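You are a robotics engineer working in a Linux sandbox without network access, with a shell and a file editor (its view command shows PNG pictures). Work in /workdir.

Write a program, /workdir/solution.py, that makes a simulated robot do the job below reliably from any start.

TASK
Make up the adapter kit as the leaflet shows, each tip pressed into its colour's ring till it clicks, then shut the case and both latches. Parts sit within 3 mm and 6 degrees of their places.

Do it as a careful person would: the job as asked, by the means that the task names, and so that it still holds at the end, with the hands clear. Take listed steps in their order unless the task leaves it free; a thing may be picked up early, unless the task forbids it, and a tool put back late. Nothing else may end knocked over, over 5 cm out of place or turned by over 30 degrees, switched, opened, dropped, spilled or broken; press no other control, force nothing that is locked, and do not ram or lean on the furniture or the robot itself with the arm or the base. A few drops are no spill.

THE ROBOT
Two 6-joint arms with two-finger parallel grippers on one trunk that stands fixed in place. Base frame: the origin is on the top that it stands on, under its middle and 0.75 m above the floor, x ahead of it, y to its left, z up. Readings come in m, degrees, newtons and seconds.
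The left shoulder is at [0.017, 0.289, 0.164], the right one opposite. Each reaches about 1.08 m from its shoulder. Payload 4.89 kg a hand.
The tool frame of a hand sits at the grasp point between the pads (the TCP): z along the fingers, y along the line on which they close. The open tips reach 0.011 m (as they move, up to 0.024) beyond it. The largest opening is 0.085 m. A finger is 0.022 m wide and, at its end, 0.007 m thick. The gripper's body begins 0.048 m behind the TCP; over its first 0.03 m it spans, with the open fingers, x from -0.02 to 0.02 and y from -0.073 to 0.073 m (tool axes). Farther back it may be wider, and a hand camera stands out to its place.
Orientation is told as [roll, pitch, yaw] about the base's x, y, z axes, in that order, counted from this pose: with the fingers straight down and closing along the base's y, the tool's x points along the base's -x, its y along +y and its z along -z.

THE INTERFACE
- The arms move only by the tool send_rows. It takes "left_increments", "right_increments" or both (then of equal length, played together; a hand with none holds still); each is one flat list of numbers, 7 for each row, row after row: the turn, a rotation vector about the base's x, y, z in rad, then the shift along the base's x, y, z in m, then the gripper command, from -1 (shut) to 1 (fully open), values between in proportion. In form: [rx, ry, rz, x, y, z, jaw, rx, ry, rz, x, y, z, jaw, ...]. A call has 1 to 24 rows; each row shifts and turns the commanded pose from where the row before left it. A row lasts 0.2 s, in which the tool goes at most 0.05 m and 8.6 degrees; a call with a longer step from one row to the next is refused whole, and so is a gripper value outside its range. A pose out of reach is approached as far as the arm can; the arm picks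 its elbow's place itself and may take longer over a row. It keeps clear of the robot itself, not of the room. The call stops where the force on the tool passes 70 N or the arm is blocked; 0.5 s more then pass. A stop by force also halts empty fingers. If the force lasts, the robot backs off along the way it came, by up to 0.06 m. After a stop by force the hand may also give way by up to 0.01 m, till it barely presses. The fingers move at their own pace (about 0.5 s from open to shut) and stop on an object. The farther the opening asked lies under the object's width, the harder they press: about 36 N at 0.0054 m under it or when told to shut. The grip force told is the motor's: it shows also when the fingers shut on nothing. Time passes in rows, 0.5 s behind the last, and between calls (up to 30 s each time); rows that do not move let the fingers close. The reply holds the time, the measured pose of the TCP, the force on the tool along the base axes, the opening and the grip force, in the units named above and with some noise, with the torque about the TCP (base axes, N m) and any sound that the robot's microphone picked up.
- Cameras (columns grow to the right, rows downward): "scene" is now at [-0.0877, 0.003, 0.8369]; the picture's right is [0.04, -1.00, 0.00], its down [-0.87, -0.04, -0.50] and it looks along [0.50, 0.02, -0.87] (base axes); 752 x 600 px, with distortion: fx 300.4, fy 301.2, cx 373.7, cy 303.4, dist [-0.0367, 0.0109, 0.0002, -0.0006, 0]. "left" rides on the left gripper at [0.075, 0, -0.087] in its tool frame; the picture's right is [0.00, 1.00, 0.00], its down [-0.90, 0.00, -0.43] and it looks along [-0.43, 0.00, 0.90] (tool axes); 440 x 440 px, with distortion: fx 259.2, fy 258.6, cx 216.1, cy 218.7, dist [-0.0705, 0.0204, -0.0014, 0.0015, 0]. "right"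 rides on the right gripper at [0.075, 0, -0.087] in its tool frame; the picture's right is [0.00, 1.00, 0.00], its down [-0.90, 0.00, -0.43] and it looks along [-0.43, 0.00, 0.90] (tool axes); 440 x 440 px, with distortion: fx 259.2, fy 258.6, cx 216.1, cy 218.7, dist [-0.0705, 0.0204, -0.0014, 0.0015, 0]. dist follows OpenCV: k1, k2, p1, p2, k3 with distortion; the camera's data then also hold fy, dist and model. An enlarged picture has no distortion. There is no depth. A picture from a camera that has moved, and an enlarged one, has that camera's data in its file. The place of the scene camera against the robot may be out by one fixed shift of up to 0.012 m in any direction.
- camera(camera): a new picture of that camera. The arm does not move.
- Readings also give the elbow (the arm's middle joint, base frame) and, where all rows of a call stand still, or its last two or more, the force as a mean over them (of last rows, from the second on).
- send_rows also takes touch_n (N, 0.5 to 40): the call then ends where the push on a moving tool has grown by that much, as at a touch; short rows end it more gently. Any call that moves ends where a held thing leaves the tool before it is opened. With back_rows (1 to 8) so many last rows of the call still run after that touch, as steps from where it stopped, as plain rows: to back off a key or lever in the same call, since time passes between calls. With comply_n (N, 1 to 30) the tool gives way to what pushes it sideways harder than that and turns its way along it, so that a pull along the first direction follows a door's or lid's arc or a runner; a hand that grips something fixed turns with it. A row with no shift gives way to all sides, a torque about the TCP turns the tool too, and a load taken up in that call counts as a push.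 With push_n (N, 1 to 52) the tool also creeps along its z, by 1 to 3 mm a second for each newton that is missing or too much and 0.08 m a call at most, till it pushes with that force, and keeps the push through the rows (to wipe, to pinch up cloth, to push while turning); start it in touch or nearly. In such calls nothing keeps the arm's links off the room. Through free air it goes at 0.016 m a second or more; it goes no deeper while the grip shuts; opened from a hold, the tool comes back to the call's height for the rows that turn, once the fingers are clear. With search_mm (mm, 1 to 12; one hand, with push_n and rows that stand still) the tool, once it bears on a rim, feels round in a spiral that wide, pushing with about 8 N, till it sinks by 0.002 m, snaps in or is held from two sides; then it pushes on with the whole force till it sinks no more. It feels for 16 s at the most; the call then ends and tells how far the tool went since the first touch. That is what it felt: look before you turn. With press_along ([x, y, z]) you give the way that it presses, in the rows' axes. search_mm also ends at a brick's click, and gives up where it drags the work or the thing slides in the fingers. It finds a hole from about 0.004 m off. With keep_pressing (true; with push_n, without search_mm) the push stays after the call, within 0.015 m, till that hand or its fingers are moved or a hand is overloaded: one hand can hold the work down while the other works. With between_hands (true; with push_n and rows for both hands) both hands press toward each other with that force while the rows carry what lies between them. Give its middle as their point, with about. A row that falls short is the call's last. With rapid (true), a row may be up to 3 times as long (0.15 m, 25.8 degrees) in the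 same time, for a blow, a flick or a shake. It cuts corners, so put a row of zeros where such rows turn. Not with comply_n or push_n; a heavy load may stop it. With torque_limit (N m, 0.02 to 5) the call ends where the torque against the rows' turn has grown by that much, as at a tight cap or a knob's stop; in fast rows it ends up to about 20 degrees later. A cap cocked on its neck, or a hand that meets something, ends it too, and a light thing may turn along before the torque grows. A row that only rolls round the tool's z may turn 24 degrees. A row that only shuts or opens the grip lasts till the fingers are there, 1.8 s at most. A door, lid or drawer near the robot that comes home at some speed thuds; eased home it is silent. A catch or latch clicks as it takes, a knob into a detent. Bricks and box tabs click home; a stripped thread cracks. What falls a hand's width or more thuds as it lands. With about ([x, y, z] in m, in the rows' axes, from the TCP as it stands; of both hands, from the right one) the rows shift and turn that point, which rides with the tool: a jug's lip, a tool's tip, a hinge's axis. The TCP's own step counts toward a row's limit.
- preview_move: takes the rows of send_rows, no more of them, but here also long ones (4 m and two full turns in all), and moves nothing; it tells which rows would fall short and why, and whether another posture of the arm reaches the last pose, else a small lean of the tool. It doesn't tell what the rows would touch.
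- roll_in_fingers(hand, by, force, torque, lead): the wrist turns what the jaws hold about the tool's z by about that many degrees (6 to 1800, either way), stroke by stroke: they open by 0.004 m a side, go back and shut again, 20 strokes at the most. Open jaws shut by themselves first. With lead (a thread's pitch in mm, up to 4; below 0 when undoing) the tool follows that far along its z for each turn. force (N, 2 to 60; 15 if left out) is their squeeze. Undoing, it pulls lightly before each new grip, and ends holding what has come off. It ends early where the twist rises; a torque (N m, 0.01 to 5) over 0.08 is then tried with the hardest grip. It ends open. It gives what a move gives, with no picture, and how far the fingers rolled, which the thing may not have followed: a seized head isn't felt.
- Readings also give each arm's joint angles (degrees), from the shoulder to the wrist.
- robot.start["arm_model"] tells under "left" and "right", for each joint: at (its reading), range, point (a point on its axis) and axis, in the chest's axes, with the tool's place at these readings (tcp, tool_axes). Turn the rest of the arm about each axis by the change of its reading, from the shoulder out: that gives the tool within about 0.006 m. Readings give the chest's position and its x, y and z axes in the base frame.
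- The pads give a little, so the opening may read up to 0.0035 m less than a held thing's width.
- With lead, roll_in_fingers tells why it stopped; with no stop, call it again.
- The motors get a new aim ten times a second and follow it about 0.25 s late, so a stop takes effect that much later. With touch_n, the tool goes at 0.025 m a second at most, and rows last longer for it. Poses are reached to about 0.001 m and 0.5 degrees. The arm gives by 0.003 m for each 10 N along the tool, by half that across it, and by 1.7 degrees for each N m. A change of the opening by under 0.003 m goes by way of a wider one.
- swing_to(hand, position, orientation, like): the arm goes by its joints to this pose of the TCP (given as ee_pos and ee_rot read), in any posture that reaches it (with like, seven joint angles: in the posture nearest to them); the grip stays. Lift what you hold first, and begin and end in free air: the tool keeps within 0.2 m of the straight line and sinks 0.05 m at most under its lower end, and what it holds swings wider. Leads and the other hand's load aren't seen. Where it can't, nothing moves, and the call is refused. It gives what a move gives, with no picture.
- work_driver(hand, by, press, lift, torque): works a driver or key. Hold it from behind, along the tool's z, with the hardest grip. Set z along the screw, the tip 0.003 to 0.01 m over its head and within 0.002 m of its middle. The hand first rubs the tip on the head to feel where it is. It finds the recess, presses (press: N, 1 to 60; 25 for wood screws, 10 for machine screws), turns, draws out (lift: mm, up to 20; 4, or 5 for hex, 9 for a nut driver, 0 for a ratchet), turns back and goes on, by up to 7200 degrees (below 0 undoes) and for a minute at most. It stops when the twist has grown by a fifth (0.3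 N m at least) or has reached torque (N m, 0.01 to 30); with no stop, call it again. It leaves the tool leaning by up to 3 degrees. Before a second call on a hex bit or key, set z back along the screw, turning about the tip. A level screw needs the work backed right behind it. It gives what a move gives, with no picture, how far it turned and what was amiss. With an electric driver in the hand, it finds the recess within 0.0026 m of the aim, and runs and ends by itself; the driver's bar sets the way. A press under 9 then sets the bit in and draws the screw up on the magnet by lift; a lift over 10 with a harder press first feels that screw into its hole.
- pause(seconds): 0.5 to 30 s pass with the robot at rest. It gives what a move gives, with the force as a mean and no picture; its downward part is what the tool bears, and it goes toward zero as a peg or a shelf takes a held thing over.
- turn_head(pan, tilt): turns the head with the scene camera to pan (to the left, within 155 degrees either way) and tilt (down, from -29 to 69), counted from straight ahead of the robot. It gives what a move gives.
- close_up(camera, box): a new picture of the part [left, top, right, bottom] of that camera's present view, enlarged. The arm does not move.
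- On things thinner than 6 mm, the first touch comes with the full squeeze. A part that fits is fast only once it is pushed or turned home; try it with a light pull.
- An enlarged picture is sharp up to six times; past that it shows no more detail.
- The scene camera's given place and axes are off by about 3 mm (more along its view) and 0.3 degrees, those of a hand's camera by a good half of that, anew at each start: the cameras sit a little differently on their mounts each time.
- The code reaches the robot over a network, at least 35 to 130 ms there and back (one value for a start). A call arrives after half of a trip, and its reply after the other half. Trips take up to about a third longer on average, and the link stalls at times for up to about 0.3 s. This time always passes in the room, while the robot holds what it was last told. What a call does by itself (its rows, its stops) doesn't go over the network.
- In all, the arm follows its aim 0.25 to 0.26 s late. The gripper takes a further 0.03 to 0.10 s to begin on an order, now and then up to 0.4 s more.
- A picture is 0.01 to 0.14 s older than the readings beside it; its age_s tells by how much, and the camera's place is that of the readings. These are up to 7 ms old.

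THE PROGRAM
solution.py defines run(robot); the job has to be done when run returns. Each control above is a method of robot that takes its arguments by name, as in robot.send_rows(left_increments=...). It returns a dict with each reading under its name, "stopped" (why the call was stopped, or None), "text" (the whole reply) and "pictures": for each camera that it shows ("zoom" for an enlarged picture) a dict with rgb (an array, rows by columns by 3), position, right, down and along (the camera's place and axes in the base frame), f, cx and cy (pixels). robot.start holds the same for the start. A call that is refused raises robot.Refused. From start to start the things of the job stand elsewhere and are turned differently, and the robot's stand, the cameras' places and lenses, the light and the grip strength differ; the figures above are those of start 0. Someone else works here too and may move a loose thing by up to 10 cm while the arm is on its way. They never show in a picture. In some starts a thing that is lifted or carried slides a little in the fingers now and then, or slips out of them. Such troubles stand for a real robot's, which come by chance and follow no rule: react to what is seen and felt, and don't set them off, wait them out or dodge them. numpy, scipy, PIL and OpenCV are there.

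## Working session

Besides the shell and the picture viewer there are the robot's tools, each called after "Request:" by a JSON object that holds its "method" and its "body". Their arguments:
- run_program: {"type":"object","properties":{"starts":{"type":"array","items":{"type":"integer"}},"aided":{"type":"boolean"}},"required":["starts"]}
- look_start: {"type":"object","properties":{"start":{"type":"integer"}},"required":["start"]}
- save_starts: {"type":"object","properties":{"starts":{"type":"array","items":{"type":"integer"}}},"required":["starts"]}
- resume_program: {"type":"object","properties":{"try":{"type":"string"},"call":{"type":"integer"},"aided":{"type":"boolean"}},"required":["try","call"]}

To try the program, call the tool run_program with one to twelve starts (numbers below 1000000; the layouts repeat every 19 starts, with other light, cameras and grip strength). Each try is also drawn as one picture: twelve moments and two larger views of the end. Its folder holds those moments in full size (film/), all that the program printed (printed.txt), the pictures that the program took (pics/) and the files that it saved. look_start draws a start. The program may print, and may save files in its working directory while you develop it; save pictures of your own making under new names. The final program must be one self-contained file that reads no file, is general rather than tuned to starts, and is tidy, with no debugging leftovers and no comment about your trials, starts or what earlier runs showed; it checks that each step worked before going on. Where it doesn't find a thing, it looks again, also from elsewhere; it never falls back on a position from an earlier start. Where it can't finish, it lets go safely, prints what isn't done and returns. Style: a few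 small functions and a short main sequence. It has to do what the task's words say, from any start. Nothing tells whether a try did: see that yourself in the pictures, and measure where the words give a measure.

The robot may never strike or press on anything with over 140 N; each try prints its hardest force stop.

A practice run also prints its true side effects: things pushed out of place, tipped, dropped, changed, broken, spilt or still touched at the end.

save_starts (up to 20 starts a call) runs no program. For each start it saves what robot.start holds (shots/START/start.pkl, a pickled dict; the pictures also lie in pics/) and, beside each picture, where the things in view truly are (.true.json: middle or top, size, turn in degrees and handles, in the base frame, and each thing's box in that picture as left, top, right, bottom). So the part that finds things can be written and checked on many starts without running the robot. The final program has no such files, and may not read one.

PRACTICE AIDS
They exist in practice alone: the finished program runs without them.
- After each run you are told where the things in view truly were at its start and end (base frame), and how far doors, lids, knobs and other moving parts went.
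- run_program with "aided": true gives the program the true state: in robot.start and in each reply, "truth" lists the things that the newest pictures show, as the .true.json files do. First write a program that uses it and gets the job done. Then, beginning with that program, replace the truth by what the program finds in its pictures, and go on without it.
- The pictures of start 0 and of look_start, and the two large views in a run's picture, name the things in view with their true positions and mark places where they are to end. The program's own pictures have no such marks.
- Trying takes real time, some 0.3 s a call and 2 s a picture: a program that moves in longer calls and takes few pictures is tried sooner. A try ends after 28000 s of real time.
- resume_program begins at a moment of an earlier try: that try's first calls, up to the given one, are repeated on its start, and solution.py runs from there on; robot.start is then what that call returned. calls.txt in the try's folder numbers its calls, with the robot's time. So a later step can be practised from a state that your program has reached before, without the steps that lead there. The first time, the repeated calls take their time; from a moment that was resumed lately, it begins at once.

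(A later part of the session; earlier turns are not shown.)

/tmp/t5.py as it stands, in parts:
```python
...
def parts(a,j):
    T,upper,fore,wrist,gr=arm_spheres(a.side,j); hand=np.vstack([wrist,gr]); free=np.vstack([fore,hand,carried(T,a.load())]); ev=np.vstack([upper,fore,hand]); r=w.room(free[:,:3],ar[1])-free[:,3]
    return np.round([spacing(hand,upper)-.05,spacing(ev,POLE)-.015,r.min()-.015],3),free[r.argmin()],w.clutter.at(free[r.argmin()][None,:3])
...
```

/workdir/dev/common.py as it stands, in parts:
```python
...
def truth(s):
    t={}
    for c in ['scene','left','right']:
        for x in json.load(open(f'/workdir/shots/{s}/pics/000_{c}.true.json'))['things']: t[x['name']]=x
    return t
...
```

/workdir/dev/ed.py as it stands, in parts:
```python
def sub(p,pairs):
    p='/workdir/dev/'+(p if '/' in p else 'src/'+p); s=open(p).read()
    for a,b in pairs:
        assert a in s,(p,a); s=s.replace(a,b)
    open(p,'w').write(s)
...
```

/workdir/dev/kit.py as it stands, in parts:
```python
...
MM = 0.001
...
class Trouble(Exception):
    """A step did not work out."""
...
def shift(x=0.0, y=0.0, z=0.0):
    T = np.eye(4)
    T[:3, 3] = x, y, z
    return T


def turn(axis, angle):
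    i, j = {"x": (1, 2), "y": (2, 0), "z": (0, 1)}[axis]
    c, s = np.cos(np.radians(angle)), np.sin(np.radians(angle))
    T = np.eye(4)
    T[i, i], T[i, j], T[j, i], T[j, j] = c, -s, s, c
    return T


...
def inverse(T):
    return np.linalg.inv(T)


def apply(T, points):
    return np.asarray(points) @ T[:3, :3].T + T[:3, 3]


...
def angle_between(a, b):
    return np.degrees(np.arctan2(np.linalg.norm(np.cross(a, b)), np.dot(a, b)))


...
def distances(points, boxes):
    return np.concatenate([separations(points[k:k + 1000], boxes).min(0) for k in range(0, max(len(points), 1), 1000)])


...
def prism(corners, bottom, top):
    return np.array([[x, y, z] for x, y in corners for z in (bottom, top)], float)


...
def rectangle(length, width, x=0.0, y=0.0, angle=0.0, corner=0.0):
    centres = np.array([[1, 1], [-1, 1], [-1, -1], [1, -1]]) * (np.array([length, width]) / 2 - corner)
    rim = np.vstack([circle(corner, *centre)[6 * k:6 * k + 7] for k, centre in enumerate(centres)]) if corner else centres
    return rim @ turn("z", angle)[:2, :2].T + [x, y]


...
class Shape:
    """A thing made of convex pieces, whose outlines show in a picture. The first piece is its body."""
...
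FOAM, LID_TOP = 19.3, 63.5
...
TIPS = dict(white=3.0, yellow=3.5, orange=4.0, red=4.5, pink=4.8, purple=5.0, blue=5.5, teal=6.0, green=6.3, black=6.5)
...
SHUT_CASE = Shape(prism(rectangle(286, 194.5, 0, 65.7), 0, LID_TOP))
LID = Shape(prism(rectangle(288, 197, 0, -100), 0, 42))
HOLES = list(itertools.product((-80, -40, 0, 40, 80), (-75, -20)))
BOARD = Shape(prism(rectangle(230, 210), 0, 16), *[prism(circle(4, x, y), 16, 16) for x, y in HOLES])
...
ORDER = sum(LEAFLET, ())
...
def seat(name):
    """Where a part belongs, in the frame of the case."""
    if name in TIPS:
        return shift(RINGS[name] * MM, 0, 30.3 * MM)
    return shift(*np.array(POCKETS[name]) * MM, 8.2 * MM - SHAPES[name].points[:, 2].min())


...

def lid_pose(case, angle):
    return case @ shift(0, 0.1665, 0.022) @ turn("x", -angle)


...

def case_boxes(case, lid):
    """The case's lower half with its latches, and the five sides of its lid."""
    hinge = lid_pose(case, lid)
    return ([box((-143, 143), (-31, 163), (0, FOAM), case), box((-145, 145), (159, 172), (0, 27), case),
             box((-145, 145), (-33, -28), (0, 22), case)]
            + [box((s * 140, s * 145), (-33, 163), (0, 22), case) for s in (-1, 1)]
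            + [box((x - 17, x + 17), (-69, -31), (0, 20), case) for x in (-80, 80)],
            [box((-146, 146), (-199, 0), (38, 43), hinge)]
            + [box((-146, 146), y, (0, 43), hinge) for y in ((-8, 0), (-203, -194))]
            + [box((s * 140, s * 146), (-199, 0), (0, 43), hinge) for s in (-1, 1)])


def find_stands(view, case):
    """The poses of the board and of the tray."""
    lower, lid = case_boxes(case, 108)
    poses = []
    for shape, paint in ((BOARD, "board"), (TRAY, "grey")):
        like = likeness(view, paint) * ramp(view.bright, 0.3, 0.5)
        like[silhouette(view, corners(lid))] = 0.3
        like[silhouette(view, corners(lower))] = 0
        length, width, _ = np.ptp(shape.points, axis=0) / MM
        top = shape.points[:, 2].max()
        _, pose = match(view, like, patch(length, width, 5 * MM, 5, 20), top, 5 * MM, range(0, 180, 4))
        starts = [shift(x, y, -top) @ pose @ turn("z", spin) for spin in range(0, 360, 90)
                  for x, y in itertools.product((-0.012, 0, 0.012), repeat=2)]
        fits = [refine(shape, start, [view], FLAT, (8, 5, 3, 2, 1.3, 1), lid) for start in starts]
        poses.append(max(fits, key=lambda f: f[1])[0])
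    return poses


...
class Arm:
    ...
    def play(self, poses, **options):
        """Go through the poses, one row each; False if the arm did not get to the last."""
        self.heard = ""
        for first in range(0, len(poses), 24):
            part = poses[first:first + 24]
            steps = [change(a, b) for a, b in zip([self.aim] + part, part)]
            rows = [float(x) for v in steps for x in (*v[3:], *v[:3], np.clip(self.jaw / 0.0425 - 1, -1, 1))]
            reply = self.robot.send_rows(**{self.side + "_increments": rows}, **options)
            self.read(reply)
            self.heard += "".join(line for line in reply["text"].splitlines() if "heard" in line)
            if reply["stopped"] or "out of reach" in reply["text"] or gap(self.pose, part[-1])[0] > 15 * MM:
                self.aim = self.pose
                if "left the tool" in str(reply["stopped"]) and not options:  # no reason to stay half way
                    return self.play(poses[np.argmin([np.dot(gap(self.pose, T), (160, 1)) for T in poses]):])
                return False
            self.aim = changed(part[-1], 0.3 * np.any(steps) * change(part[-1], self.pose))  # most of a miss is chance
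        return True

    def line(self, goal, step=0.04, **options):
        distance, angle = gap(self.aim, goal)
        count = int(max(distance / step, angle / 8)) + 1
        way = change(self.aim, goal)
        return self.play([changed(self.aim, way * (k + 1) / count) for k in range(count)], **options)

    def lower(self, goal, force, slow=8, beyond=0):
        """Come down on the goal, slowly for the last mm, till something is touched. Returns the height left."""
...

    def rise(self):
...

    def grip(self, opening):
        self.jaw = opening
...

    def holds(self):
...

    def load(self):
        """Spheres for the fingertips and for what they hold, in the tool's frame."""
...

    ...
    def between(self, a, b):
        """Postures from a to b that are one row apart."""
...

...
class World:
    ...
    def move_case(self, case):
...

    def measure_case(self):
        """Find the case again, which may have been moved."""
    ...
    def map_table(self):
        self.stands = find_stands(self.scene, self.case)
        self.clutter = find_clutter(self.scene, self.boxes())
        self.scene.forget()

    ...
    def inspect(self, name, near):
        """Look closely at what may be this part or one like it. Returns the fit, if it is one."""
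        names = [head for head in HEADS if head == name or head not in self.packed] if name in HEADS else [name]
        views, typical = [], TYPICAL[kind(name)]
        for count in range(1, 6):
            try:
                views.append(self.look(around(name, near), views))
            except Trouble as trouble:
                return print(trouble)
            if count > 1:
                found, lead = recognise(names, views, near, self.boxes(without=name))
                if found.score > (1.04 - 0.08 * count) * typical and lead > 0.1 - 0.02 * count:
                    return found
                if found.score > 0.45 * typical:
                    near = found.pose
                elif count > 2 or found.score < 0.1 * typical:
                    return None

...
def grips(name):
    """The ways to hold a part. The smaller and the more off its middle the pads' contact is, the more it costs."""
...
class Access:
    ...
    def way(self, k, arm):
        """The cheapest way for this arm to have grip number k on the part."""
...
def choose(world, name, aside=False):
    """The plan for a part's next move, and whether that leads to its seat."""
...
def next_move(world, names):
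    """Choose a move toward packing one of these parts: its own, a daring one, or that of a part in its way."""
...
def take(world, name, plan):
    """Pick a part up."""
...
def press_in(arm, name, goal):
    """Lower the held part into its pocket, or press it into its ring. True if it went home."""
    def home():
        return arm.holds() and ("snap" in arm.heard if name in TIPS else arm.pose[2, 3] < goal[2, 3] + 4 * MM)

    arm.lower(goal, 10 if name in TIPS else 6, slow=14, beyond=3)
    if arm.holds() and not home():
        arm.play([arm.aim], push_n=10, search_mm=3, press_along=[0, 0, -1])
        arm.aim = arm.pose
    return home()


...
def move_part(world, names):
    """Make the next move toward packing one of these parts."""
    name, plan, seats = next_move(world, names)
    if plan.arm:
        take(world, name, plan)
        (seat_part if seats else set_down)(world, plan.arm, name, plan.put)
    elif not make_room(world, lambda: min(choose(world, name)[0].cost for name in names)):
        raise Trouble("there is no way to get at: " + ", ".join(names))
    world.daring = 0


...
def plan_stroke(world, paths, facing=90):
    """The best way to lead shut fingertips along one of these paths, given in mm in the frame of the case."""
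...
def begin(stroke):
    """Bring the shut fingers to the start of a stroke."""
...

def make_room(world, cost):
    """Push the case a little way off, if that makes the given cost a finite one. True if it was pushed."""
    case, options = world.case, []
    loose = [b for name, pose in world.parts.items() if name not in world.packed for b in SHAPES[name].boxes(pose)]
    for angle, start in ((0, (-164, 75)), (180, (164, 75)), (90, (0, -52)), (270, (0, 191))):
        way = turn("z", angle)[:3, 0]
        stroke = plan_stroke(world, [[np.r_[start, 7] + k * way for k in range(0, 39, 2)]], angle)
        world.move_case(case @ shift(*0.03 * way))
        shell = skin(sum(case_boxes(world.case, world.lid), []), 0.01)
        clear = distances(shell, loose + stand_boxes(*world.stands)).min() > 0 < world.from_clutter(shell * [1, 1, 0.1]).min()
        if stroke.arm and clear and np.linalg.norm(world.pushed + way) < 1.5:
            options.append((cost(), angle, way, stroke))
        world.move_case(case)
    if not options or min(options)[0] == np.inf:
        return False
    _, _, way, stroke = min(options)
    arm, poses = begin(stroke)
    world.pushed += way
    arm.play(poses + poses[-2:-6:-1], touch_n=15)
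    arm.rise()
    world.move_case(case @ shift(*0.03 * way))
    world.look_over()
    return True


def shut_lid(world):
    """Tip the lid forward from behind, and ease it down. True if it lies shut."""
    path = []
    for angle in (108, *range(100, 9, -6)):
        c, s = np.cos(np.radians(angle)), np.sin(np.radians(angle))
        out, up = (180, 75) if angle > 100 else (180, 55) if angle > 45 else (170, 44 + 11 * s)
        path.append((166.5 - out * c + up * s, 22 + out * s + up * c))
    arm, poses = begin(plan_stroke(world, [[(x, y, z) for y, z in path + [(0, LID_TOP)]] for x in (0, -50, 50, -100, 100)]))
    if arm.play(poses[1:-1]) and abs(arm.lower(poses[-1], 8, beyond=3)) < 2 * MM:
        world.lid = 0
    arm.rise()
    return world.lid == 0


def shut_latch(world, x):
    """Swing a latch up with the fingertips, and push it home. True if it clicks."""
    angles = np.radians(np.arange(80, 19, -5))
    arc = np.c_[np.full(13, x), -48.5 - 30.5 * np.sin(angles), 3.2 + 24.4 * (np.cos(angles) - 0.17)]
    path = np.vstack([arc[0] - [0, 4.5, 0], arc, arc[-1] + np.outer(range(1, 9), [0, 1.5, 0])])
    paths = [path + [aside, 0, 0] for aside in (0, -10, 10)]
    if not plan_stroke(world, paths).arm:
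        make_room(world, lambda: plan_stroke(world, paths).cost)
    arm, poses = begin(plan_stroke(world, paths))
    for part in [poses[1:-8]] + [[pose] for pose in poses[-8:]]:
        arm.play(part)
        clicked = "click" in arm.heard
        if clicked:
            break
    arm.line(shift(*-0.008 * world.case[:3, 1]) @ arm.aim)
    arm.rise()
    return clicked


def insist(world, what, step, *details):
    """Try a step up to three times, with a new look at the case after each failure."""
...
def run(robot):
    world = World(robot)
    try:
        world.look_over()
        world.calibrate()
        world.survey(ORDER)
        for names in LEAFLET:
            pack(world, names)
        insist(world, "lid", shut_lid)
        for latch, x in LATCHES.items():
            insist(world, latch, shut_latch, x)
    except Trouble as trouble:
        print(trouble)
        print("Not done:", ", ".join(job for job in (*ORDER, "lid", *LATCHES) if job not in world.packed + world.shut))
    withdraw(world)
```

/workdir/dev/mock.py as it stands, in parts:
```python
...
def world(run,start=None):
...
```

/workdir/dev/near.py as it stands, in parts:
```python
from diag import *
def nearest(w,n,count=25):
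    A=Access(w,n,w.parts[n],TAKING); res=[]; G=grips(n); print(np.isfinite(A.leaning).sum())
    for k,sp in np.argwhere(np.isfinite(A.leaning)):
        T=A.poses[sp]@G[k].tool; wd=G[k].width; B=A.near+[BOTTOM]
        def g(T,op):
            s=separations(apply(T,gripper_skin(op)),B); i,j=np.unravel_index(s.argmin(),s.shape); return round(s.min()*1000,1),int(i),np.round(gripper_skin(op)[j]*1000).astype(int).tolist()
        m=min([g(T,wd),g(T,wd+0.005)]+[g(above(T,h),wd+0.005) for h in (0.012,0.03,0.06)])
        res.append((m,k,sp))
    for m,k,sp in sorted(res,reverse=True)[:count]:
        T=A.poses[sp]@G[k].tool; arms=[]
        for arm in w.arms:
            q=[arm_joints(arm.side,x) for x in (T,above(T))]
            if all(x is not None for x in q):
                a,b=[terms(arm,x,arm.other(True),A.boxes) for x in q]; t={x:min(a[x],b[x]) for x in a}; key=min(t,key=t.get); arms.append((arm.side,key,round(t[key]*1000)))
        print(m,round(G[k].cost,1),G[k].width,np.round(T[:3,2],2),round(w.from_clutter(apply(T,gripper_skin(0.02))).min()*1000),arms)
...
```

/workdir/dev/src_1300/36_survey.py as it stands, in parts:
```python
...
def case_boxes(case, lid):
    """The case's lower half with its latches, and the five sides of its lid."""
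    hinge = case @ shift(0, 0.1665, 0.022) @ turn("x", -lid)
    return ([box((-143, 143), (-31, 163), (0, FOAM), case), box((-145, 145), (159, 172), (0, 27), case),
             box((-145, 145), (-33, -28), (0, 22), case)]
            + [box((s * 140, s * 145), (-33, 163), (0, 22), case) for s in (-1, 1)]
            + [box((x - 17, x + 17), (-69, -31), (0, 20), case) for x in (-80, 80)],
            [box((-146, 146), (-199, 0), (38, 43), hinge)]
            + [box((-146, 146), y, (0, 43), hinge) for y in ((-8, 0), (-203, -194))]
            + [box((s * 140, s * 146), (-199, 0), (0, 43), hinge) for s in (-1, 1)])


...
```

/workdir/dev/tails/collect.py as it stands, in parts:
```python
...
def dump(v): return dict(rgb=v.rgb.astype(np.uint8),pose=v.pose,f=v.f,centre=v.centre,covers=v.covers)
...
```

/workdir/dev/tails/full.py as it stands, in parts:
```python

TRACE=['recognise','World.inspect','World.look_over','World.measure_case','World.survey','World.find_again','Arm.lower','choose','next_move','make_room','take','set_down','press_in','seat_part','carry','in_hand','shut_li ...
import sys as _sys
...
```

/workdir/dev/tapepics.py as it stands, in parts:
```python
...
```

```bash
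cd /workdir/dev; export OMP_NUM_THREADS=1; cp src_1300/20_kit.py /tmp/a; diff /tmp/a src/20_kit.py | head -20; cat > /tmp/e.py <<'E'
import sys; sys.path.insert(0,'/workdir/dev')
from ed import *
sub('20_kit.py',[("LID = Shape(prism(rectangle(288, 197, 0, -100), 0, 42))\n","")])
between('36_survey.py','def lid_pose','def case_boxes','')
sub('36_survey.py',[("hinge = lid_pose(case, lid)",'hinge = case @ shift(0, 0.1665, 0.022) @ turn("x", -lid)'),
 ("def find_stands(view, case):","def find_stands(view, case, angle):"),("case_boxes(case, 108)","case_boxes(case, angle)")])
sub('50_world.py',[("find_stands(self.scene, self.case)","find_stands(self.scene, self.case, self.lid)")])
sub('40_motion.py',[('''        self.heard = ""
        for first''','''        for first''')])
sub('70_steps.py',[('''    arm.lower(goal, 10 if name in TIPS else 6, slow=14, beyond=3)
    if arm.holds() and not home():
''','''    arm.heard = ""
    height = arm.lower(goal, 10 if name in TIPS else 6, slow=14, beyond=3)
    if arm.holds() and not home() and height < 16 * MM:  # it stands on the rim
'''),
('''    arm, poses = begin(plan_stroke(world, paths))
    for part in [poses[1:-8]] + [[pose] for pose in poses[-8:]]:
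        arm.play(part)
        clicked = "click" in arm.heard
        if clicked:
            break
    arm.line(shift(*-0.008 * world.case[:3, 1]) @ arm.aim)
    arm.rise()
    return clicked
''','''    arm, poses = begin(plan_stroke(world, paths))
    arm.heard = ""
    for part in [poses[1:-8]] + [[pose] for pose in poses[-8:]]:
        if "click" not in arm.heard:
            arm.play(part)
    arm.line(shift(*-0.008 * world.case[:3, 1]) @ arm.aim)
    arm.rise()
    return "click" in arm.heard
'''),
('''    name, plan, seats = next_move(world, names)
    if plan.arm:
        take(world, name, plan)
        (seat_part if seats else set_down)(world, plan.arm, name, plan.put)
    elif not make_room(world, lambda: min(choose(world, name)[0].cost for name in names)):
        raise Trouble("there is no way to get at: " + ", ".join(names))
    world.daring = 0
''','''    def cost():
        return min(choose(world, name)[0].cost for name in names)

    name, plan, seats = next_move(world, names)
    if plan.cost > 20 and tip_lid(world, names, cost):
        return
    if plan.arm:
        take(world, name, plan)
        (seat_part if seats else set_down)(world, plan.arm, name, plan.put)
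    elif not push_case(world, cost):
        raise Trouble("there is no way to get at: " + ", ".join(names))
'''),
('''            print(trouble)
            troubles[str(trouble)] += 1
''','''            print(trouble)
            troubles[str(trouble)] += 1
        world.daring = 0
'''),
('def make_room(','def push_case('),('make_room(world, lambda: plan','push_case(world, lambda: plan')])
between('70_steps.py','def shut_lid','def shut_latch','''def swing_lid(world, goal):
    """Tip the lid forward from behind, and ease it down to this angle. True if it got there."""
    path = []
    for angle in [world.lid] + [angle for angle in range(100, 9, -6) if goal <= angle < world.lid]:
        c, s = np.cos(np.radians(angle)), np.sin(np.radians(angle))
        out, up = (180, 75) if angle == world.lid else (180, 55) if angle > 45 else (170, 44 + 11 * s)
        path.append((166.5 - out * c + up * s, 22 + out * s + up * c))
    end = path[-1] if goal else (0, LID_TOP)
    arm, poses = begin(plan_stroke(world, [[(x, y, z) for y, z in path + [end]] for x in (0, -50, 50, -100, 100)]))
    if arm.play(poses[1:-1]) and (goal or abs(arm.lower(poses[-1], 8, beyond=3)) < 2 * MM):
        world.lid = goal
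    arm.rise()
    return world.lid == goal


def tip_lid(world, names, cost):
    """Tip the lid forward a little, if it overhangs one of these parts and is much in the way. True if tipped."""
    now, options = world.lid, [(20, None)]
    if distances(np.array([world.parts[name][:3, 3] for name in names]), case_boxes(world.case, now)[1]).min() < 0.1:
        for world.lid in [angle for angle in (88, 70) if angle < now]:
            options.append((cost() + (now - world.lid) / 8, world.lid))
    world.lid, (_, goal) = now, min(options, key=lambda option: option[0])
    if goal and swing_lid(world, goal):
        world.measure_case()
    return bool(goal)


''')
sub('70_steps.py',[('insist(world, "lid", shut_lid)','insist(world, "lid", swing_lid, 0)')])
sub('./tails/full.py',[("'make_room'","'push_case','tip_lid'"),("'shut_lid'","'swing_lid'")])
E
python3 /tmp/e.py; grep -n "make_room\|shut_lid" src/* tails/* *.py | grep -v "^kit.py"; ./build.sh; cat > t1.py <<'E'
from top import *
import time
w=world('off/9',9)
w.parts['black']=shift(0.2939,-0.1203,0.0215)
w.parts['green']=shift(0.3953,-0.1045,0.0059)@turn('z',-5+90)@turn('y',90)
for m in ORDER[:ORDER.index('black')]: w.parts[m]=w.case@seat(m); w.clicked.add(m)
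for g in (85,-95,-5,175):
  w.parts['green']=shift(0.3953,-0.1045,0.0059)@turn('z',g)@turn('y',90)
  for lid in (88,70):
    w.lid=lid
    for n in ('green',):
        t=time.time(); p,s=choose(w,n)
        print(g,lid,n,round(p.cost,1),s,p.arm and (p.arm.side,round(p.grip.cost,1),round(p.pick.cost,1),round(p.put.cost,1)),round(time.time()-t))
w.lid=108
print(swing_lid(w,88),swing_lid(w,70),swing_lid(w,0))
E
python3 t1.py
```

```text
85a86
> LID = Shape(prism(rectangle(288, 197, 0, -100), 0, 42))
evalflow.py:37:        R.floor=0; assert shut_lid(w)
85 88 green inf False None 6
85 70 green inf False None 7
-95 88 green inf False None 7
-95 70 green inf False None 8
-5 88 green inf False None 8
-5 70 green inf False None 8
175 88 green inf False None 8
175 70 green inf False None 9
True True False
```

```bash
cd /workdir/dev; export OMP_NUM_THREADS=1; sed -i 's/assert shut_lid(w)/assert swing_lid(w,0)/' evalflow.py; cat > t1.py <<'E'
from near import *
import time
w=world('off/9',9)
w.parts['black']=shift(0.2939,-0.1203,0.0215)
for m in ORDER[:ORDER.index('black')]: w.parts[m]=w.case@seat(m); w.clicked.add(m)
w.parts['green']=shift(0.3953,-0.1045,0.0059)@turn('z',85)@turn('y',90)
w.lid=70
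print(np.round(apply(inverse(w.case),w.parts['green'][:3,3])*1000), np.round(apply(inverse(w.stands[0]),w.parts['green'][:3,3])*1000))
nearest(w,'green',10)
E
python3 t1.py; grep -i "green" ../runs/031_start9/printed.txt | head -3; python3 -c "
from common import *
print(truth(9).get('green barrel tip'))"
```

```text
[-160.  198.    6.] [-145.   65.    6.]
1140
(np.float64(0.5), 6, [-11, -16, 2]) 19.0 0.017 [-0.47  0.67 -0.57] 6 [('left', 'clutter', -102), ('right', 'clutter', -51)]
(np.float64(0.3), 6, [-11, -16, 5]) 17.7 0.013 [-0.28  0.77 -0.57] 30 [('left', 'clutter', -53), ('right', 'clutter', 0)]
(np.float64(-0.0), 5, [11, -12, 20]) 18.1 0.019 [-0.47  0.67 -0.57] 7 [('left', 'clutter', -102), ('right', 'clutter', -52)]
(np.float64(-0.3), 3, [11, -12, 24]) 15.7 0.02 [-0.47  0.67 -0.57] 6 [('left', 'clutter', -103), ('right', 'clutter', -53)]
(np.float64(-1.0), 5, [-4, -16, 24]) 15.1 0.013 [ 0.24  0.78 -0.57] 71 [('left', 'boxes', 26)]
(np.float64(-1.2), 5, [11, -10, 24]) 16.0 0.014 [-0.28  0.77 -0.57] 29 [('left', 'clutter', -57), ('right', 'clutter', 1)]
(np.float64(-1.2), 3, [11, -11, 24]) 18.4 0.016 [-0.33  0.47 -0.82] 13 [('left', 'clutter', -73), ('right', 'clutter', -21)]
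(np.float64(-1.2), 3, [-11, 11, 24]) 18.4 0.016 [-0.33  0.47 -0.82] 13 [('right', 'clutter', -21)]
(np.float64(-1.3), 5, [11, -10, 24]) 12.9 0.015 [-0.28  0.77 -0.57] 29 [('left', 'clutter', -57), ('right', 'clutter', 0)]
(np.float64(-1.4), 6, [-11, -14, 2]) 14.7 0.013 [-0.28  0.77 -0.57] 30 [('left', 'clutter', -53), ('right', 'clutter', 0)]
{'name': 'green barrel tip', 'centre': [0.395, -0.11, 0.006], 'size': [0.012, 0.012, 0.033], 'yaw': 176.0, 'tilt': 90, 'foot_top_z': [-0.001, 0.013]}
```

```bash
cd /workdir/dev; export OMP_NUM_THREADS=1; sed -i 's/def nearest(w,n,count=25):/def nearest(w,n,count=25,only=lambda g:True):/; s/^        T=A.poses\[sp\]@G\[k\].tool; wd=/        if not only(G[k]): continue\n        T=A.poses[sp]@G[k].tool; wd=/' near.py; cat >> t1.py <<'E'
print(sorted({(round(g.cost,1),round(angle_between(g.tool[:3,2],[0,1,0])),g.askew) for g in grips('green') if g.width>0.028})[:40])
nearest(w,'green',10,lambda g:g.width>0.028)
E
sed -i "s/^nearest(w,'green',10)$//" t1.py; python3 t1.py
```

```text
[-160.  198.    6.] [-145.   65.    6.]
[(np.float64(2.0), 105, False), (np.float64(2.0), 125, False), (np.float64(2.1), 105, False), (np.float64(2.1), 145, False), (np.float64(2.2), 0, False), (np.float64(2.2), 90, False), (np.float64(2.3), 10, False), (np.float64(2.3), 125, False), (np.float64(2.4), 105, False), (np.float64(2.4), 145, False), (np.float64(2.5), 20, False), (np.float64(2.5), 75, False), (np.float64(2.6), 0, False), (np.float64(2.6), 10, False), (np.float64(2.6), 75, False), (np.float64(2.6), 90, False), (np.float64(2.7), 30, False), (np.float64(2.8), 45, False), (np.float64(2.8), 60, False), (np.float64(2.9), 10, False), (np.float64(2.9), 125, False), (np.float64(3.1), 75, False), (np.float64(3.2), 10, False), (np.float64(3.2), 60, False),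 (np.float64(3.3), 20, False), (np.float64(3.4), 105, False), (np.float64(3.4), 145, False), (np.float64(3.9), 30, False), (np.float64(4.1), 10, False), (np.float64(4.2), 45, False), (np.float64(4.3), 75, False), (np.float64(4.3), 125, False), (np.float64(4.5), 20, False), (np.float64(5.9), 145, False), (np.float64(6.1), 20, False), (np.float64(6.5), 60, False), (np.float64(9.6), 0, True), (np.float64(9.7), 10, True), (np.float64(9.9), 20, True), (np.float64(10.0), 0, True)]
1140
(np.float64(-2.5), 3, [98, -19, -78]) 16.3 0.031 [-0.17  0.02 -0.98] 25 [('left', 'boxes', -4), ('right', 'boxes', -2)]
(np.float64(-2.5), 3, [38, 12, -85]) 15.2 0.031 [ 0. -0. -1.] 44 [('left', 'boxes', -18), ('right', 'boxes', -15)]
(np.float64(-2.5), 3, [38, 12, -85]) 15.2 0.031 [ 0. -0. -1.] 44 [('left', 'boxes', -18), ('right', 'boxes', -15)]
(np.float64(-2.5), 3, [29, 24, -79]) 12.2 0.032 [ 0. -0. -1.] 58 [('left', 'boxes', -20), ('right', 'boxes', -20)]
(np.float64(-2.5), 3, [-29, -24, -79]) 12.2 0.032 [ 0. -0. -1.] 22 [('left', 'boxes', -20), ('right', 'boxes', -20)]
(np.float64(-2.5), 3, [-38, -12, -85]) 15.2 0.031 [ 0. -0. -1.] 36 [('right', 'boxes', -15)]
(np.float64(-2.5), 3, [-38, -12, -85]) 15.2 0.031 [ 0. -0. -1.] 36 [('right', 'boxes', -15)]
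(np.float64(-2.7), 5, [29, 36, -114]) 15.6 0.031 [ 0.09 -0.01 -1.  ] 51 [('left', 'boxes', -24), ('right', 'boxes', -15)]
(np.float64(-2.7), 5, [-29, -36, -114]) 15.6 0.031 [ 0.09 -0.01 -1.  ] 43 [('right', 'boxes', -15)]
(np.float64(-2.8), 5, [29, 36, -114]) 16.3 0.031 [ 0.09 -0.01 -1.  ] 51 [('left', 'boxes', -22), ('right', 'boxes', -15)]
```

```bash
cd /workdir/dev; export OMP_NUM_THREADS=1; cat > t1.py <<'E'
from near import *
import time,kit
w=world('off/9',9)
for m in ORDER: 
    if m!='green': w.parts[m]=w.case@seat(m); w.clicked.add(m)
w.parts['green']=shift(0.3953,-0.1045,0.0059)@turn('z',85)@turn('y',90)
case=w.case
for lid in (88,70,46):
  w.lid=lid
  for a,d in ((0,0),(0,.03),(90,.03),(180,.03),(270,.03)):
    w.move_case(case@shift(*d*turn('z',a)[:3,0])); t=time.time(); p,s=choose(w,'green')
    print(lid,a,d,round(p.cost,1),s,p.arm and (p.arm.side,round(p.grip.cost,1),round(p.pick.cost,1),round(p.put.cost,1)),round(time.time()-t))
  w.move_case(case)
E
python3 t1.py
```

```text
88 0 0 inf False None 6
88 0 0.03 19.4 False ('right', np.float64(2.5), np.float64(3.5), np.float64(1.9)) 10
88 90 0.03 inf False None 2
88 180 0.03 inf False None 5
88 270 0.03 17.3 False ('right', np.float64(1.6), np.float64(2.4), np.float64(1.8)) 6
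70 0 0 inf False None 6
70 0 0.03 17.6 False ('right', np.float64(1.6), np.float64(2.4), np.float64(1.8)) 4
70 90 0.03 inf False None 2
70 180 0.03 inf False None 5
70 270 0.03 16.6 False ('right', np.float64(1.2), np.float64(1.9), np.float64(1.8)) 4
46 0 0 inf False None 8
46 0 0.03 inf False None 9
46 90 0.03 inf False None 3
46 180 0.03 inf False None 12
46 270 0.03 inf False None 8
```

```bash
cd /workdir/dev; export OMP_NUM_THREADS=1; grep -h "^real" ../runs/031_start*/printed.txt; mkdir -p /workdir/recs; cat > getrec.py <<'E'
"getrec.py RUN: dump the arguments of each inspect (last recognise call) of a recorded aided run into /workdir/recs"
import sys,pickle,replay,numpy as np,cv2
run=sys.argv[1]; g=replay.load(run); rec,insp=g['recognise'],g['World'].inspect; last=[]
def recognise(names,views,near,covers=()):
    r=rec(names,views,near,covers); last.append((names,list(views),near,covers,r)); return r
def inspect(s,name,near):
    last.clear(); r=insp(s,name,near); R=g['R']
    if last:
        names,views,_,covers,_=last[-1]
        D=dict(name=name,names=names,near=near,covers=covers,found=r and tuple(r[:3]),results=[(tuple(l[4][0][:3]),l[4][1]) for l in last],truth={k:dict(v) for k,v in R.truth.items()},call=len(R.calls),case=s.case,parts=dict(s.parts),stands=s.stands,
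          views=[dict(rgb=cv2.imencode('.png',np.uint8(v.rgb))[1],pose=v.pose,f=v.f,centre=v.centre,covers=v.covers,white=v.white) for v in views])
        pickle.dump(D,open(f'/workdir/recs/{run}_{len(R.calls):04d}.pkl','wb'))
    return r
g['recognise']=recognise; g['World'].inspect=inspect
replay.go(g,run,quiet=True)
E
(for r in 11 4; do python3 getrec.py 031_start$r; done > /tmp/g1.log 2>&1 &) ; (for r in 0 1 7; do python3 getrec.py 031_start$r; done > /tmp/g2.log 2>&1 &) ; sleep 5; cat evalrec.py; grep -v "  fit \|  rate \|  hand \|in_hand\| carry (.*None\|recognise\|choose\|send_rows\|lower (" ../runs/031_start11/log.txt | cut -c1-170 | awk '$1>=577' | grep -A12 "DROP black" | head -50
```

```text
real 2001 cpu 422 calls 704 troubles 20
real 2293 cpu 409 calls 821 troubles 28
real 2496 cpu 483 calls 845 troubles 35
real 1247 cpu 181 calls 474 troubles 0
real 1106 cpu 107 calls 435 troubles 0
real 1073 cpu 115 calls 423 troubles 1
real 1297 cpu 167 calls 486 troubles 1
real 1535 cpu 235 calls 554 troubles 12
real 1052 cpu 108 calls 417 troubles 0
real 1328 cpu 173 calls 531 troubles 0
real 2294 cpu 943 calls 479 troubles 1
import sys,time
from common import *
from kit import *
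from multiprocessing import Pool
cv2.setNumThreads(1)
def one(s):
    D=caldata(s,0); out=[]; rng=np.random.default_rng(s)
    for k,n in NAME.items():
        if k not in D or len(D[k])<2 or (len(sys.argv)>1 and not any(a==n or (a=='head' and n in HEADS) or (a=='tip' and n in TIPS) for a in sys.argv[1:])): continue
        t=D['truth'][k]; t0=time.time()
        (sc,name,P,_),lead=recognise(HEADS if n in HEADS else [n],D[k],shift(*np.array(t['centre'])+rng.normal(0,0.002 if n in('brick','lead') else 0.004,3))@turn('z',t['yaw']+rng.normal()*2 if n in('brick','lead') else 0))
        pts=SHAPES[name].points; c=apply(P,(pts.min(0)+pts.max(0))/2); tilt=angle_between(P[:3,2],[0,0,1])
        alt=f'lead {lead:.2f}'
        out.append(dict(s=s,n=n,k=k,name=name,sc=sc,P=P,err=(c-t['centre'])*1000,tilt=tilt,tt=t['tilt'],yaw=heading(P),ty=t['yaw'],dt=time.time()-t0,alt=alt,low=apply(P,pts)[:,2].min()*1000))
    return out
if __name__=='__main__':
    R=sum(Pool(2).map(one,range(19),1),[]); pickle.dump(R,open('rec.pkl','wb'))
    for kind in ('brick','lead','car plug',HEADS,tuple(TIPS)):
        r=[x for x in R if x['n']==kind or (isinstance(kind,tuple) and x['n'] in kind)]
        if not r: continue
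        e=np.array([x['err'] for x in r]); print(kind,len(r),'score',np.percentile([x['sc'] for x in r],[0,10,50]).round(2),'err med',np.median(e,0).round(1),'mad',np.median(abs(e-np.median(e,0)),0).round(1).tolist(),'t',np.mean([x['dt'] for x in r]).round(1))
        for x in r:
            dy=(x['yaw']-x['ty']+90)%180-90 if x['n'] in('brick','lead','EU','US') else (x['yaw']-x['ty']+180)%360-180
            if x['n'] in TIPS or x['tt']>5: dy=0
            if x['name']!=x['n'] or np.linalg.norm(x['err'])>2 or abs(x['tilt']-x['tt'])>4 or abs(dy)>2.5 or float(x['alt'][5:])<0.04: print('  ',x['s'],x['n'],x['name'],f"{x['sc']:.2f}",x['err'].round(1),f"tilt {x['tilt']:.0f}/{x['tt']} dy {dy:.0f}",x['alt'])
 756 1764 DROP black [359.3 -157.0 85.9 y-61 t3]
 758 1768 carry (right,black,[34.157, -2.336, 129.201, 122.268, 98.89, 117.485]) TROUBLE the black has slipped out of the fingers
 758 1768 seat_part (_,right,black,_) TROUBLE the black has slipped out of the fingers
 765 1772 look_over (_) -> None 4s
 771 1791     found black 0.49 
 771 1791 inspect (_,black,[374.4 -144.6 19.0 y120 t0]) -> (0.49,black,[372.3 -140.6 21.9 y15 t90],..) 6s
 771 1791 survey (_,..) -> None 7s
 771 1791 find_again (_,..) -> None 10s
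 771 1791 next_move (_,..) -> (black,Plan(left 1.9+2.7+2.2 p60 w12 o20),True) 
 778 1808     found black 0.64 
 778 1808 inspect (_,black,[372.3 -140.6 21.9 y15 t90]) -> (0.644,black,[372.4 -141.4 22.0 y110 t90],..) 
 781 1816     play l 11 {'touch_n': 3} False miss [5.9, 1.2, 21.0] F [-0.9, 0.3, 1.7] open 0.0198
 787 1823     found black 0.71 
```

```bash
cd /workdir/dev; grep -v "in_hand\| carry (.*None\|choose\|send_rows" ../runs/031_start11/log.txt | cut -c1-170 | awk '$1>=769 && $1<=815' | head -32; python3 tapepics.py 031_start11 4 0.6 769 771 774 778
```

```text
 769 1786 recognise ((black),(_,_),[374.4 -144.6 19.0 y120 t0],..) -> ((0.433,black,[372.0 -140.4 22.0 y16 t90],..),0.106) 
 771 1791 recognise ((black),(_,_,_),[372.0 -140.4 22.0 y16 t90],..) -> ((0.49,black,[372.3 -140.6 21.9 y15 t90],..),0.201) 3s
 771 1791     found black 0.49 
 771 1791 inspect (_,black,[374.4 -144.6 19.0 y120 t0]) -> (0.49,black,[372.3 -140.6 21.9 y15 t90],..) 6s
 771 1791 survey (_,..) -> None 7s
 771 1791 find_again (_,..) -> None 10s
 771 1791 next_move (_,..) -> (black,Plan(left 1.9+2.7+2.2 p60 w12 o20),True) 
 774 1803     fit shows black [-0.0, -1.2, -0.0] [0.0, 0.0, 0.1] [0.02] 
 774 1803     rate black 0.01
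 778 1808 recognise ((black),(_,_),[372.3 -140.6 21.9 y15 t90],..) -> ((0.644,black,[372.4 -141.4 22.0 y110 t90],..),0.261) 
 778 1808     found black 0.64 
 778 1808 inspect (_,black,[372.3 -140.6 21.9 y15 t90]) -> (0.644,black,[372.4 -141.4 22.0 y110 t90],..) 
 781 1816     play l 11 {'touch_n': 3} False miss [5.9, 1.2, 21.0] F [-0.9, 0.3, 1.7] open 0.0198
 781 1816 lower (left,[373.0 -123.7 41.0 y114 t147],3) -> 0.021 
 787 1823 recognise ((black),(_,_),[372.4 -141.4 22.0 y110 t90],..) -> ((0.712,black,[372.5 -141.6 22.0 y-164 t90],..),0.302) 
 787 1823     found black 0.71 
 787 1823 inspect (_,black,[372.4 -141.4 22.0 y110 t90]) -> (0.712,black,[372.5 -141.6 22.0 y-164 t90],..) 
 787 1823 take (_,black,Plan(left 1.9+2.7+2.2 p60 w12 o20)) TROUBLE the fingers did not get hold of the black
 787 1823 next_move (_,..) -> (black,Plan(right 2.7+3.1+1.8 p45 w12 o26),True) 
 790 1835     fit shows black [-0.4, 0.9, -0.0] [-0.0, -0.0, -0.2] [0.74] 
 790 1835     rate black 0.64
 792 1837     play r 11 {'touch_n': 3} False miss [7.6, 3.0, 28.8] F [-0.2, -0.1, 1.6] open 0.0259
 792 1837 lower (right,[371.6 -121.6 39.4 y-59 t133],3) -> 0.029 
 798 1843 recognise ((black),(_,_),[372.5 -141.6 22.0 y-164 t90],..) -> ((0.769,black,[372.0 -140.7 21.9 y-164 t90],..),0.283) 
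 798 1843     found black 0.77 
 798 1843 inspect (_,black,[372.5 -141.6 22.0 y-164 t90]) -> (0.769,black,[372.0 -140.7 21.9 y-164 t90],..) 
 798 1843 take (_,black,Plan(right 2.7+3.1+1.8 p45 w12 o26)) TROUBLE the fingers did not get hold of the black
 798 1843 next_move (_,..) -> (black,Plan(left 3.6+1.8+2.0 p60 w12 o20),True) 
 801 1856     fit shows black [0.4, -0.7, 0.0] [0.0, 0.0, -0.8] [0.45] 
 801 1856     rate black 0.4
 803 1859     play l 11 {'touch_n': 3} False miss [2.3, -0.5, 10.8] F [-0.5, 0.6, -0.5] open 0.0198
 803 1859 lower (left,[366.5 -121.9 41.7 y106 t150],3) -> 0.011 
```

View /workdir/out/o.png

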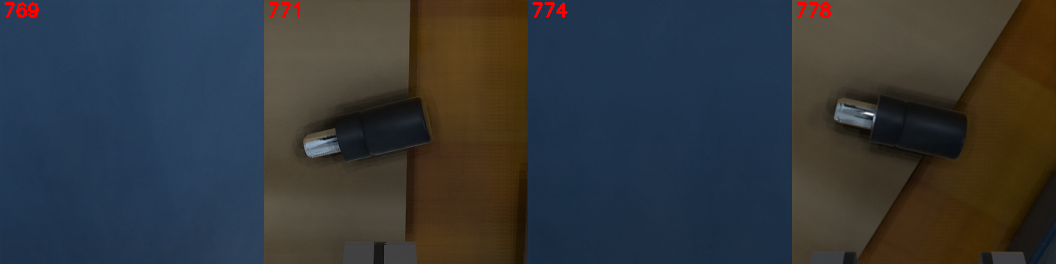

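```bash
cd /workdir/dev; grep -v "in_hand\| carry (.*None\|choose\|recognise\|  rate\|  hand" ../runs/031_start11/log.txt | cut -c1-190 | awk '$1>=577 && $1<=766' | grep -n -B7 -A5 "stopped on its way\|passed\|overload\|blocked" | cut -d- -f2- | head -70; cat ../runs/031_start11/printed.txt | tail -8
```

```text
 733 1709 take (_,orange,Plan(right 1.4+1.5+0.9 p90 w12 o26)) TROUBLE the orange has moved
 740 1718 look_over (_) -> None 3s
 744 1731     found orange 0.55 truth-belief [0.2, -0.1, -1.0] tilt 92/93 yaw -64.0/131
 744 1731 inspect (_,orange,[294.2 -24.8 19.0 y0 t0]) -> (0.555,orange,[284.7 -23.8 36.7 y131 t93],..) 
 744 1731 survey (_,(orange,yellow,white)) -> None 
 744 1731 find_again (_,(orange,yellow,white)) -> None 5s
 744 1731 next_move (_,(orange,yellow,white)) -> (orange,Plan(left 1.4+2.0+3.0 p60 w12 o17),True) 
105: 746 1742     send_rows {} stopped: stopped in row 21 (left hand): the force on the tool passed its limit at 94 N (the reading []
 746 1742     play l 21 {} False miss [28.3, 10.8, 59.9] F [-1.2, 0.7, 0.0] open 0.0167
107: 746 1742 take (_,orange,Plan(left 1.4+2.0+3.0 p60 w12 o17)) TROUBLE the left arm was stopped on its way
 746 1742 next_move (_,(orange,yellow,white)) -> (orange,Plan(left 1.4+2.0+3.0 p60 w12 o17),True) 
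 747 1744     play l 3 {} False miss [2.1, -2.0, 21.5] F [-18.1, 2.7, 52.0] open 0.0174
110: 747 1744 take (_,orange,Plan(left 1.4+2.0+3.0 p60 w12 o17)) TROUBLE the left arm was stopped on its way
 747 1744 next_move (_,(orange,yellow,white)) -> (orange,Plan(left 1.4+2.0+3.0 p60 w12 o17),True) 
112: 748 1746     send_rows {} stopped: stopped in row 2 (left hand): the force on the tool passed its limit at 83 N (the readings []
 748 1746     play l 2 {} False miss [1.4, -3.1, 29.0] F [-8.2, -2.1, 13.8] open 0.0168
114: 748 1746 take (_,orange,Plan(left 1.4+2.0+3.0 p60 w12 o17)) TROUBLE the left arm was stopped on its way
 748 1746 next_move (_,(orange,yellow,white)) -> (orange,Plan(left 1.4+2.0+3.0 p60 w12 o17),True) 
116: 749 1748     send_rows {} stopped: stopped in row 2 (left hand): the force on the tool passed its limit at 70 N (the readings []
 749 1748     play l 2 {} False miss [4.5, -1.7, 13.8] F [-0.7, 0.1, 0.9] open 0.0168
118: 749 1748 take (_,orange,Plan(left 1.4+2.0+3.0 p60 w12 o17)) TROUBLE the left arm was stopped on its way
 749 1748 GIVEUP ['orange', 'yellow', 'white']
 749 1748 pack (_,..) -> None 89s
 749 1748 next_move (_,..) -> (black,Plan(right 0.7+0.8+2.2 p10 w12 o26),True) 
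 752 1758     fit shows black [-0.1, 0.3, 0.0] [0.0, 0.0, 0.5] [0.66] 
 754 1762     play r 11 {'touch_n': 3} True miss [0.6, -1.2, -0.6] F [0.5, -0.3, 0.4] open 0.026
the left arm was stopped on its way
the left arm was stopped on its way
the black has slipped out of the fingers
the fingers did not get hold of the black
the fingers did not get hold of the black
the fingers did not get hold of the black
the fingers did not get hold of the black
real 2496 cpu 483 calls 845 troubles 35
```

```bash
cd /workdir/dev; grep -v "in_hand\| carry (.*None\|choose\|recognise\|  rate\|  hand\|send_rows\|next_move\|survey\|find_again" ../runs/031_start11/log.txt | cut -c1-170 | awk '$1>=640 && $1<=733' | tail -32; python3 tapepics.py 031_start11 2 1.1 736 738
```

```text
 668 1590 measure_case (_) -> None 
 672 1597     play r 16 {'touch_n': 10} True miss [0.1, 0.1, 1.3] F [-2.7, -1.4, 5.8] open 0.0126
 672 1597 lower (right,[260.9 127.2 49.1 y-82 t120],10) -> -0.002 
 673 1600     play r 1 {'push_n': 10, 'search_mm': 3, 'press_along': [0, 0, -1]} False miss [-0.1, -0.2, -3.1] F [-0.3, 0.0, 0.5] open 0.0126
 673 1600 press_in (right,red,[260.9 127.2 49.1 y-82 t120]) -> True 
 676 1602     fit shows red [-0.1, 0.4, -1.8] [0.2, 0.2, -0.0] [0.65] truth-belief [0.2, 0.4, 0.7] tilt 2/0 yaw 69.0/-81
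 676 1602 seat_part (_,right,red,_) -> None 
 679 1616     fit shows yellow [0.8, 0.0, 0.0] [0.0, 0.0, -0.8] [0.52] truth-belief [0.2, 0.1, 0.5] tilt 0/0 yaw 28.0/-3
 681 1620     play r 11 {'touch_n': 3} True miss [-0.0, -0.8, 0.6] F [-0.9, 0.2, 0.2] open 0.0262
 681 1620 lower (right,[440.4 -386.9 36.8 y147 t180],3) -> 0.001 
 683 1623 take (_,yellow,Plan(right 0.7+1.0+2.0 p0 w12 o26)) -> None 
 686 1629     fit line_up case [0.2, -0.2, 0.0] [-0.0, -0.0, -0.0] [0.81] truth-belief [-0.3, -0.2] yaw -96.0/-96.1
 687 1630 DROP yellow [269.2 157.3 55.3 y-6 t0]
 688 1633     play r 16 {'touch_n': 10} False miss [0.7, -0.1, 14.3] F [-0.3, 0.5, 1.4] open 0.0124
 689 1634 lower (right,[265.7 157.7 46.1 y174 t180],10) -> 0.011 
 690 1639     play r 1 {'push_n': 10, 'search_mm': 3, 'press_along': [0, 0, -1]} False miss [0.9, -2.3, -0.6] F [0.0, -0.6, 1.0] open 0.0119
 690 1639 press_in (right,yellow,[265.7 157.7 46.1 y174 t180]) -> False 
 693 1641     fit line_up case [0.7, -0.2, -0.0] [-0.0, 0.0, 0.5] [0.22] truth-belief [-4.3, 2.8] yaw -94.0/-96.1
 697 1646     fit measure_case case [-0.3, 1.4, -0.0] [-0.0, 0.0, -0.4] [0.19, 0.0] truth-belief [-113.3, -125.2] yaw -69.0/-84.4
 704 1650 look_over (_) -> None 3s
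 708 1659     fit measure_case case [0.2, -0.6, 0.0] [0.0, 0.0, -0.1] [0.22, 0.14] truth-belief [-0.8, 2.0] yaw -69.0/-68.0
 715 1663 look_over (_) -> None 3s
 715 1663 measure_case (_) TROUBLE the case is not to be seen
 715 1663 seat_part (_,right,yellow,_) TROUBLE the case is not to be seen
 718 1674     play r 13 {'touch_n': 2.5} False miss [0.2, -0.1, 13.2] F [-0.6, 0.2, 0.7] open 0.0126
 718 1674 lower (right,[440.8 -387.2 37.3 y147 t180],2.5) -> 0.01 
 724 1683     found yellow 0.63 truth-belief [-0.1, -0.8, 0.1] tilt 90/90 yaw 51.0/50
 724 1683 inspect (_,yellow,[444.0 -389.2 31.7 y-33 t0]) -> (0.63,yellow,[450.9 -394.4 5.9 y50 t90],..) 
 724 1683 set_down (_,right,yellow,_) -> None 
 727 1698     fit shows orange [-0.7, 0.0, -0.0] [-0.0, 0.0, -0.3] [0.06] truth-belief [22.0, -91.2, 10.7] tilt 92/90 yaw -64.0/98
 733 1709 inspect (_,orange,[263.0 66.9 25.3 y98 t90]) -> None 7s
 733 1709 take (_,orange,Plan(right 1.4+1.5+0.9 p90 w12 o26)) TROUBLE the orange has moved
```

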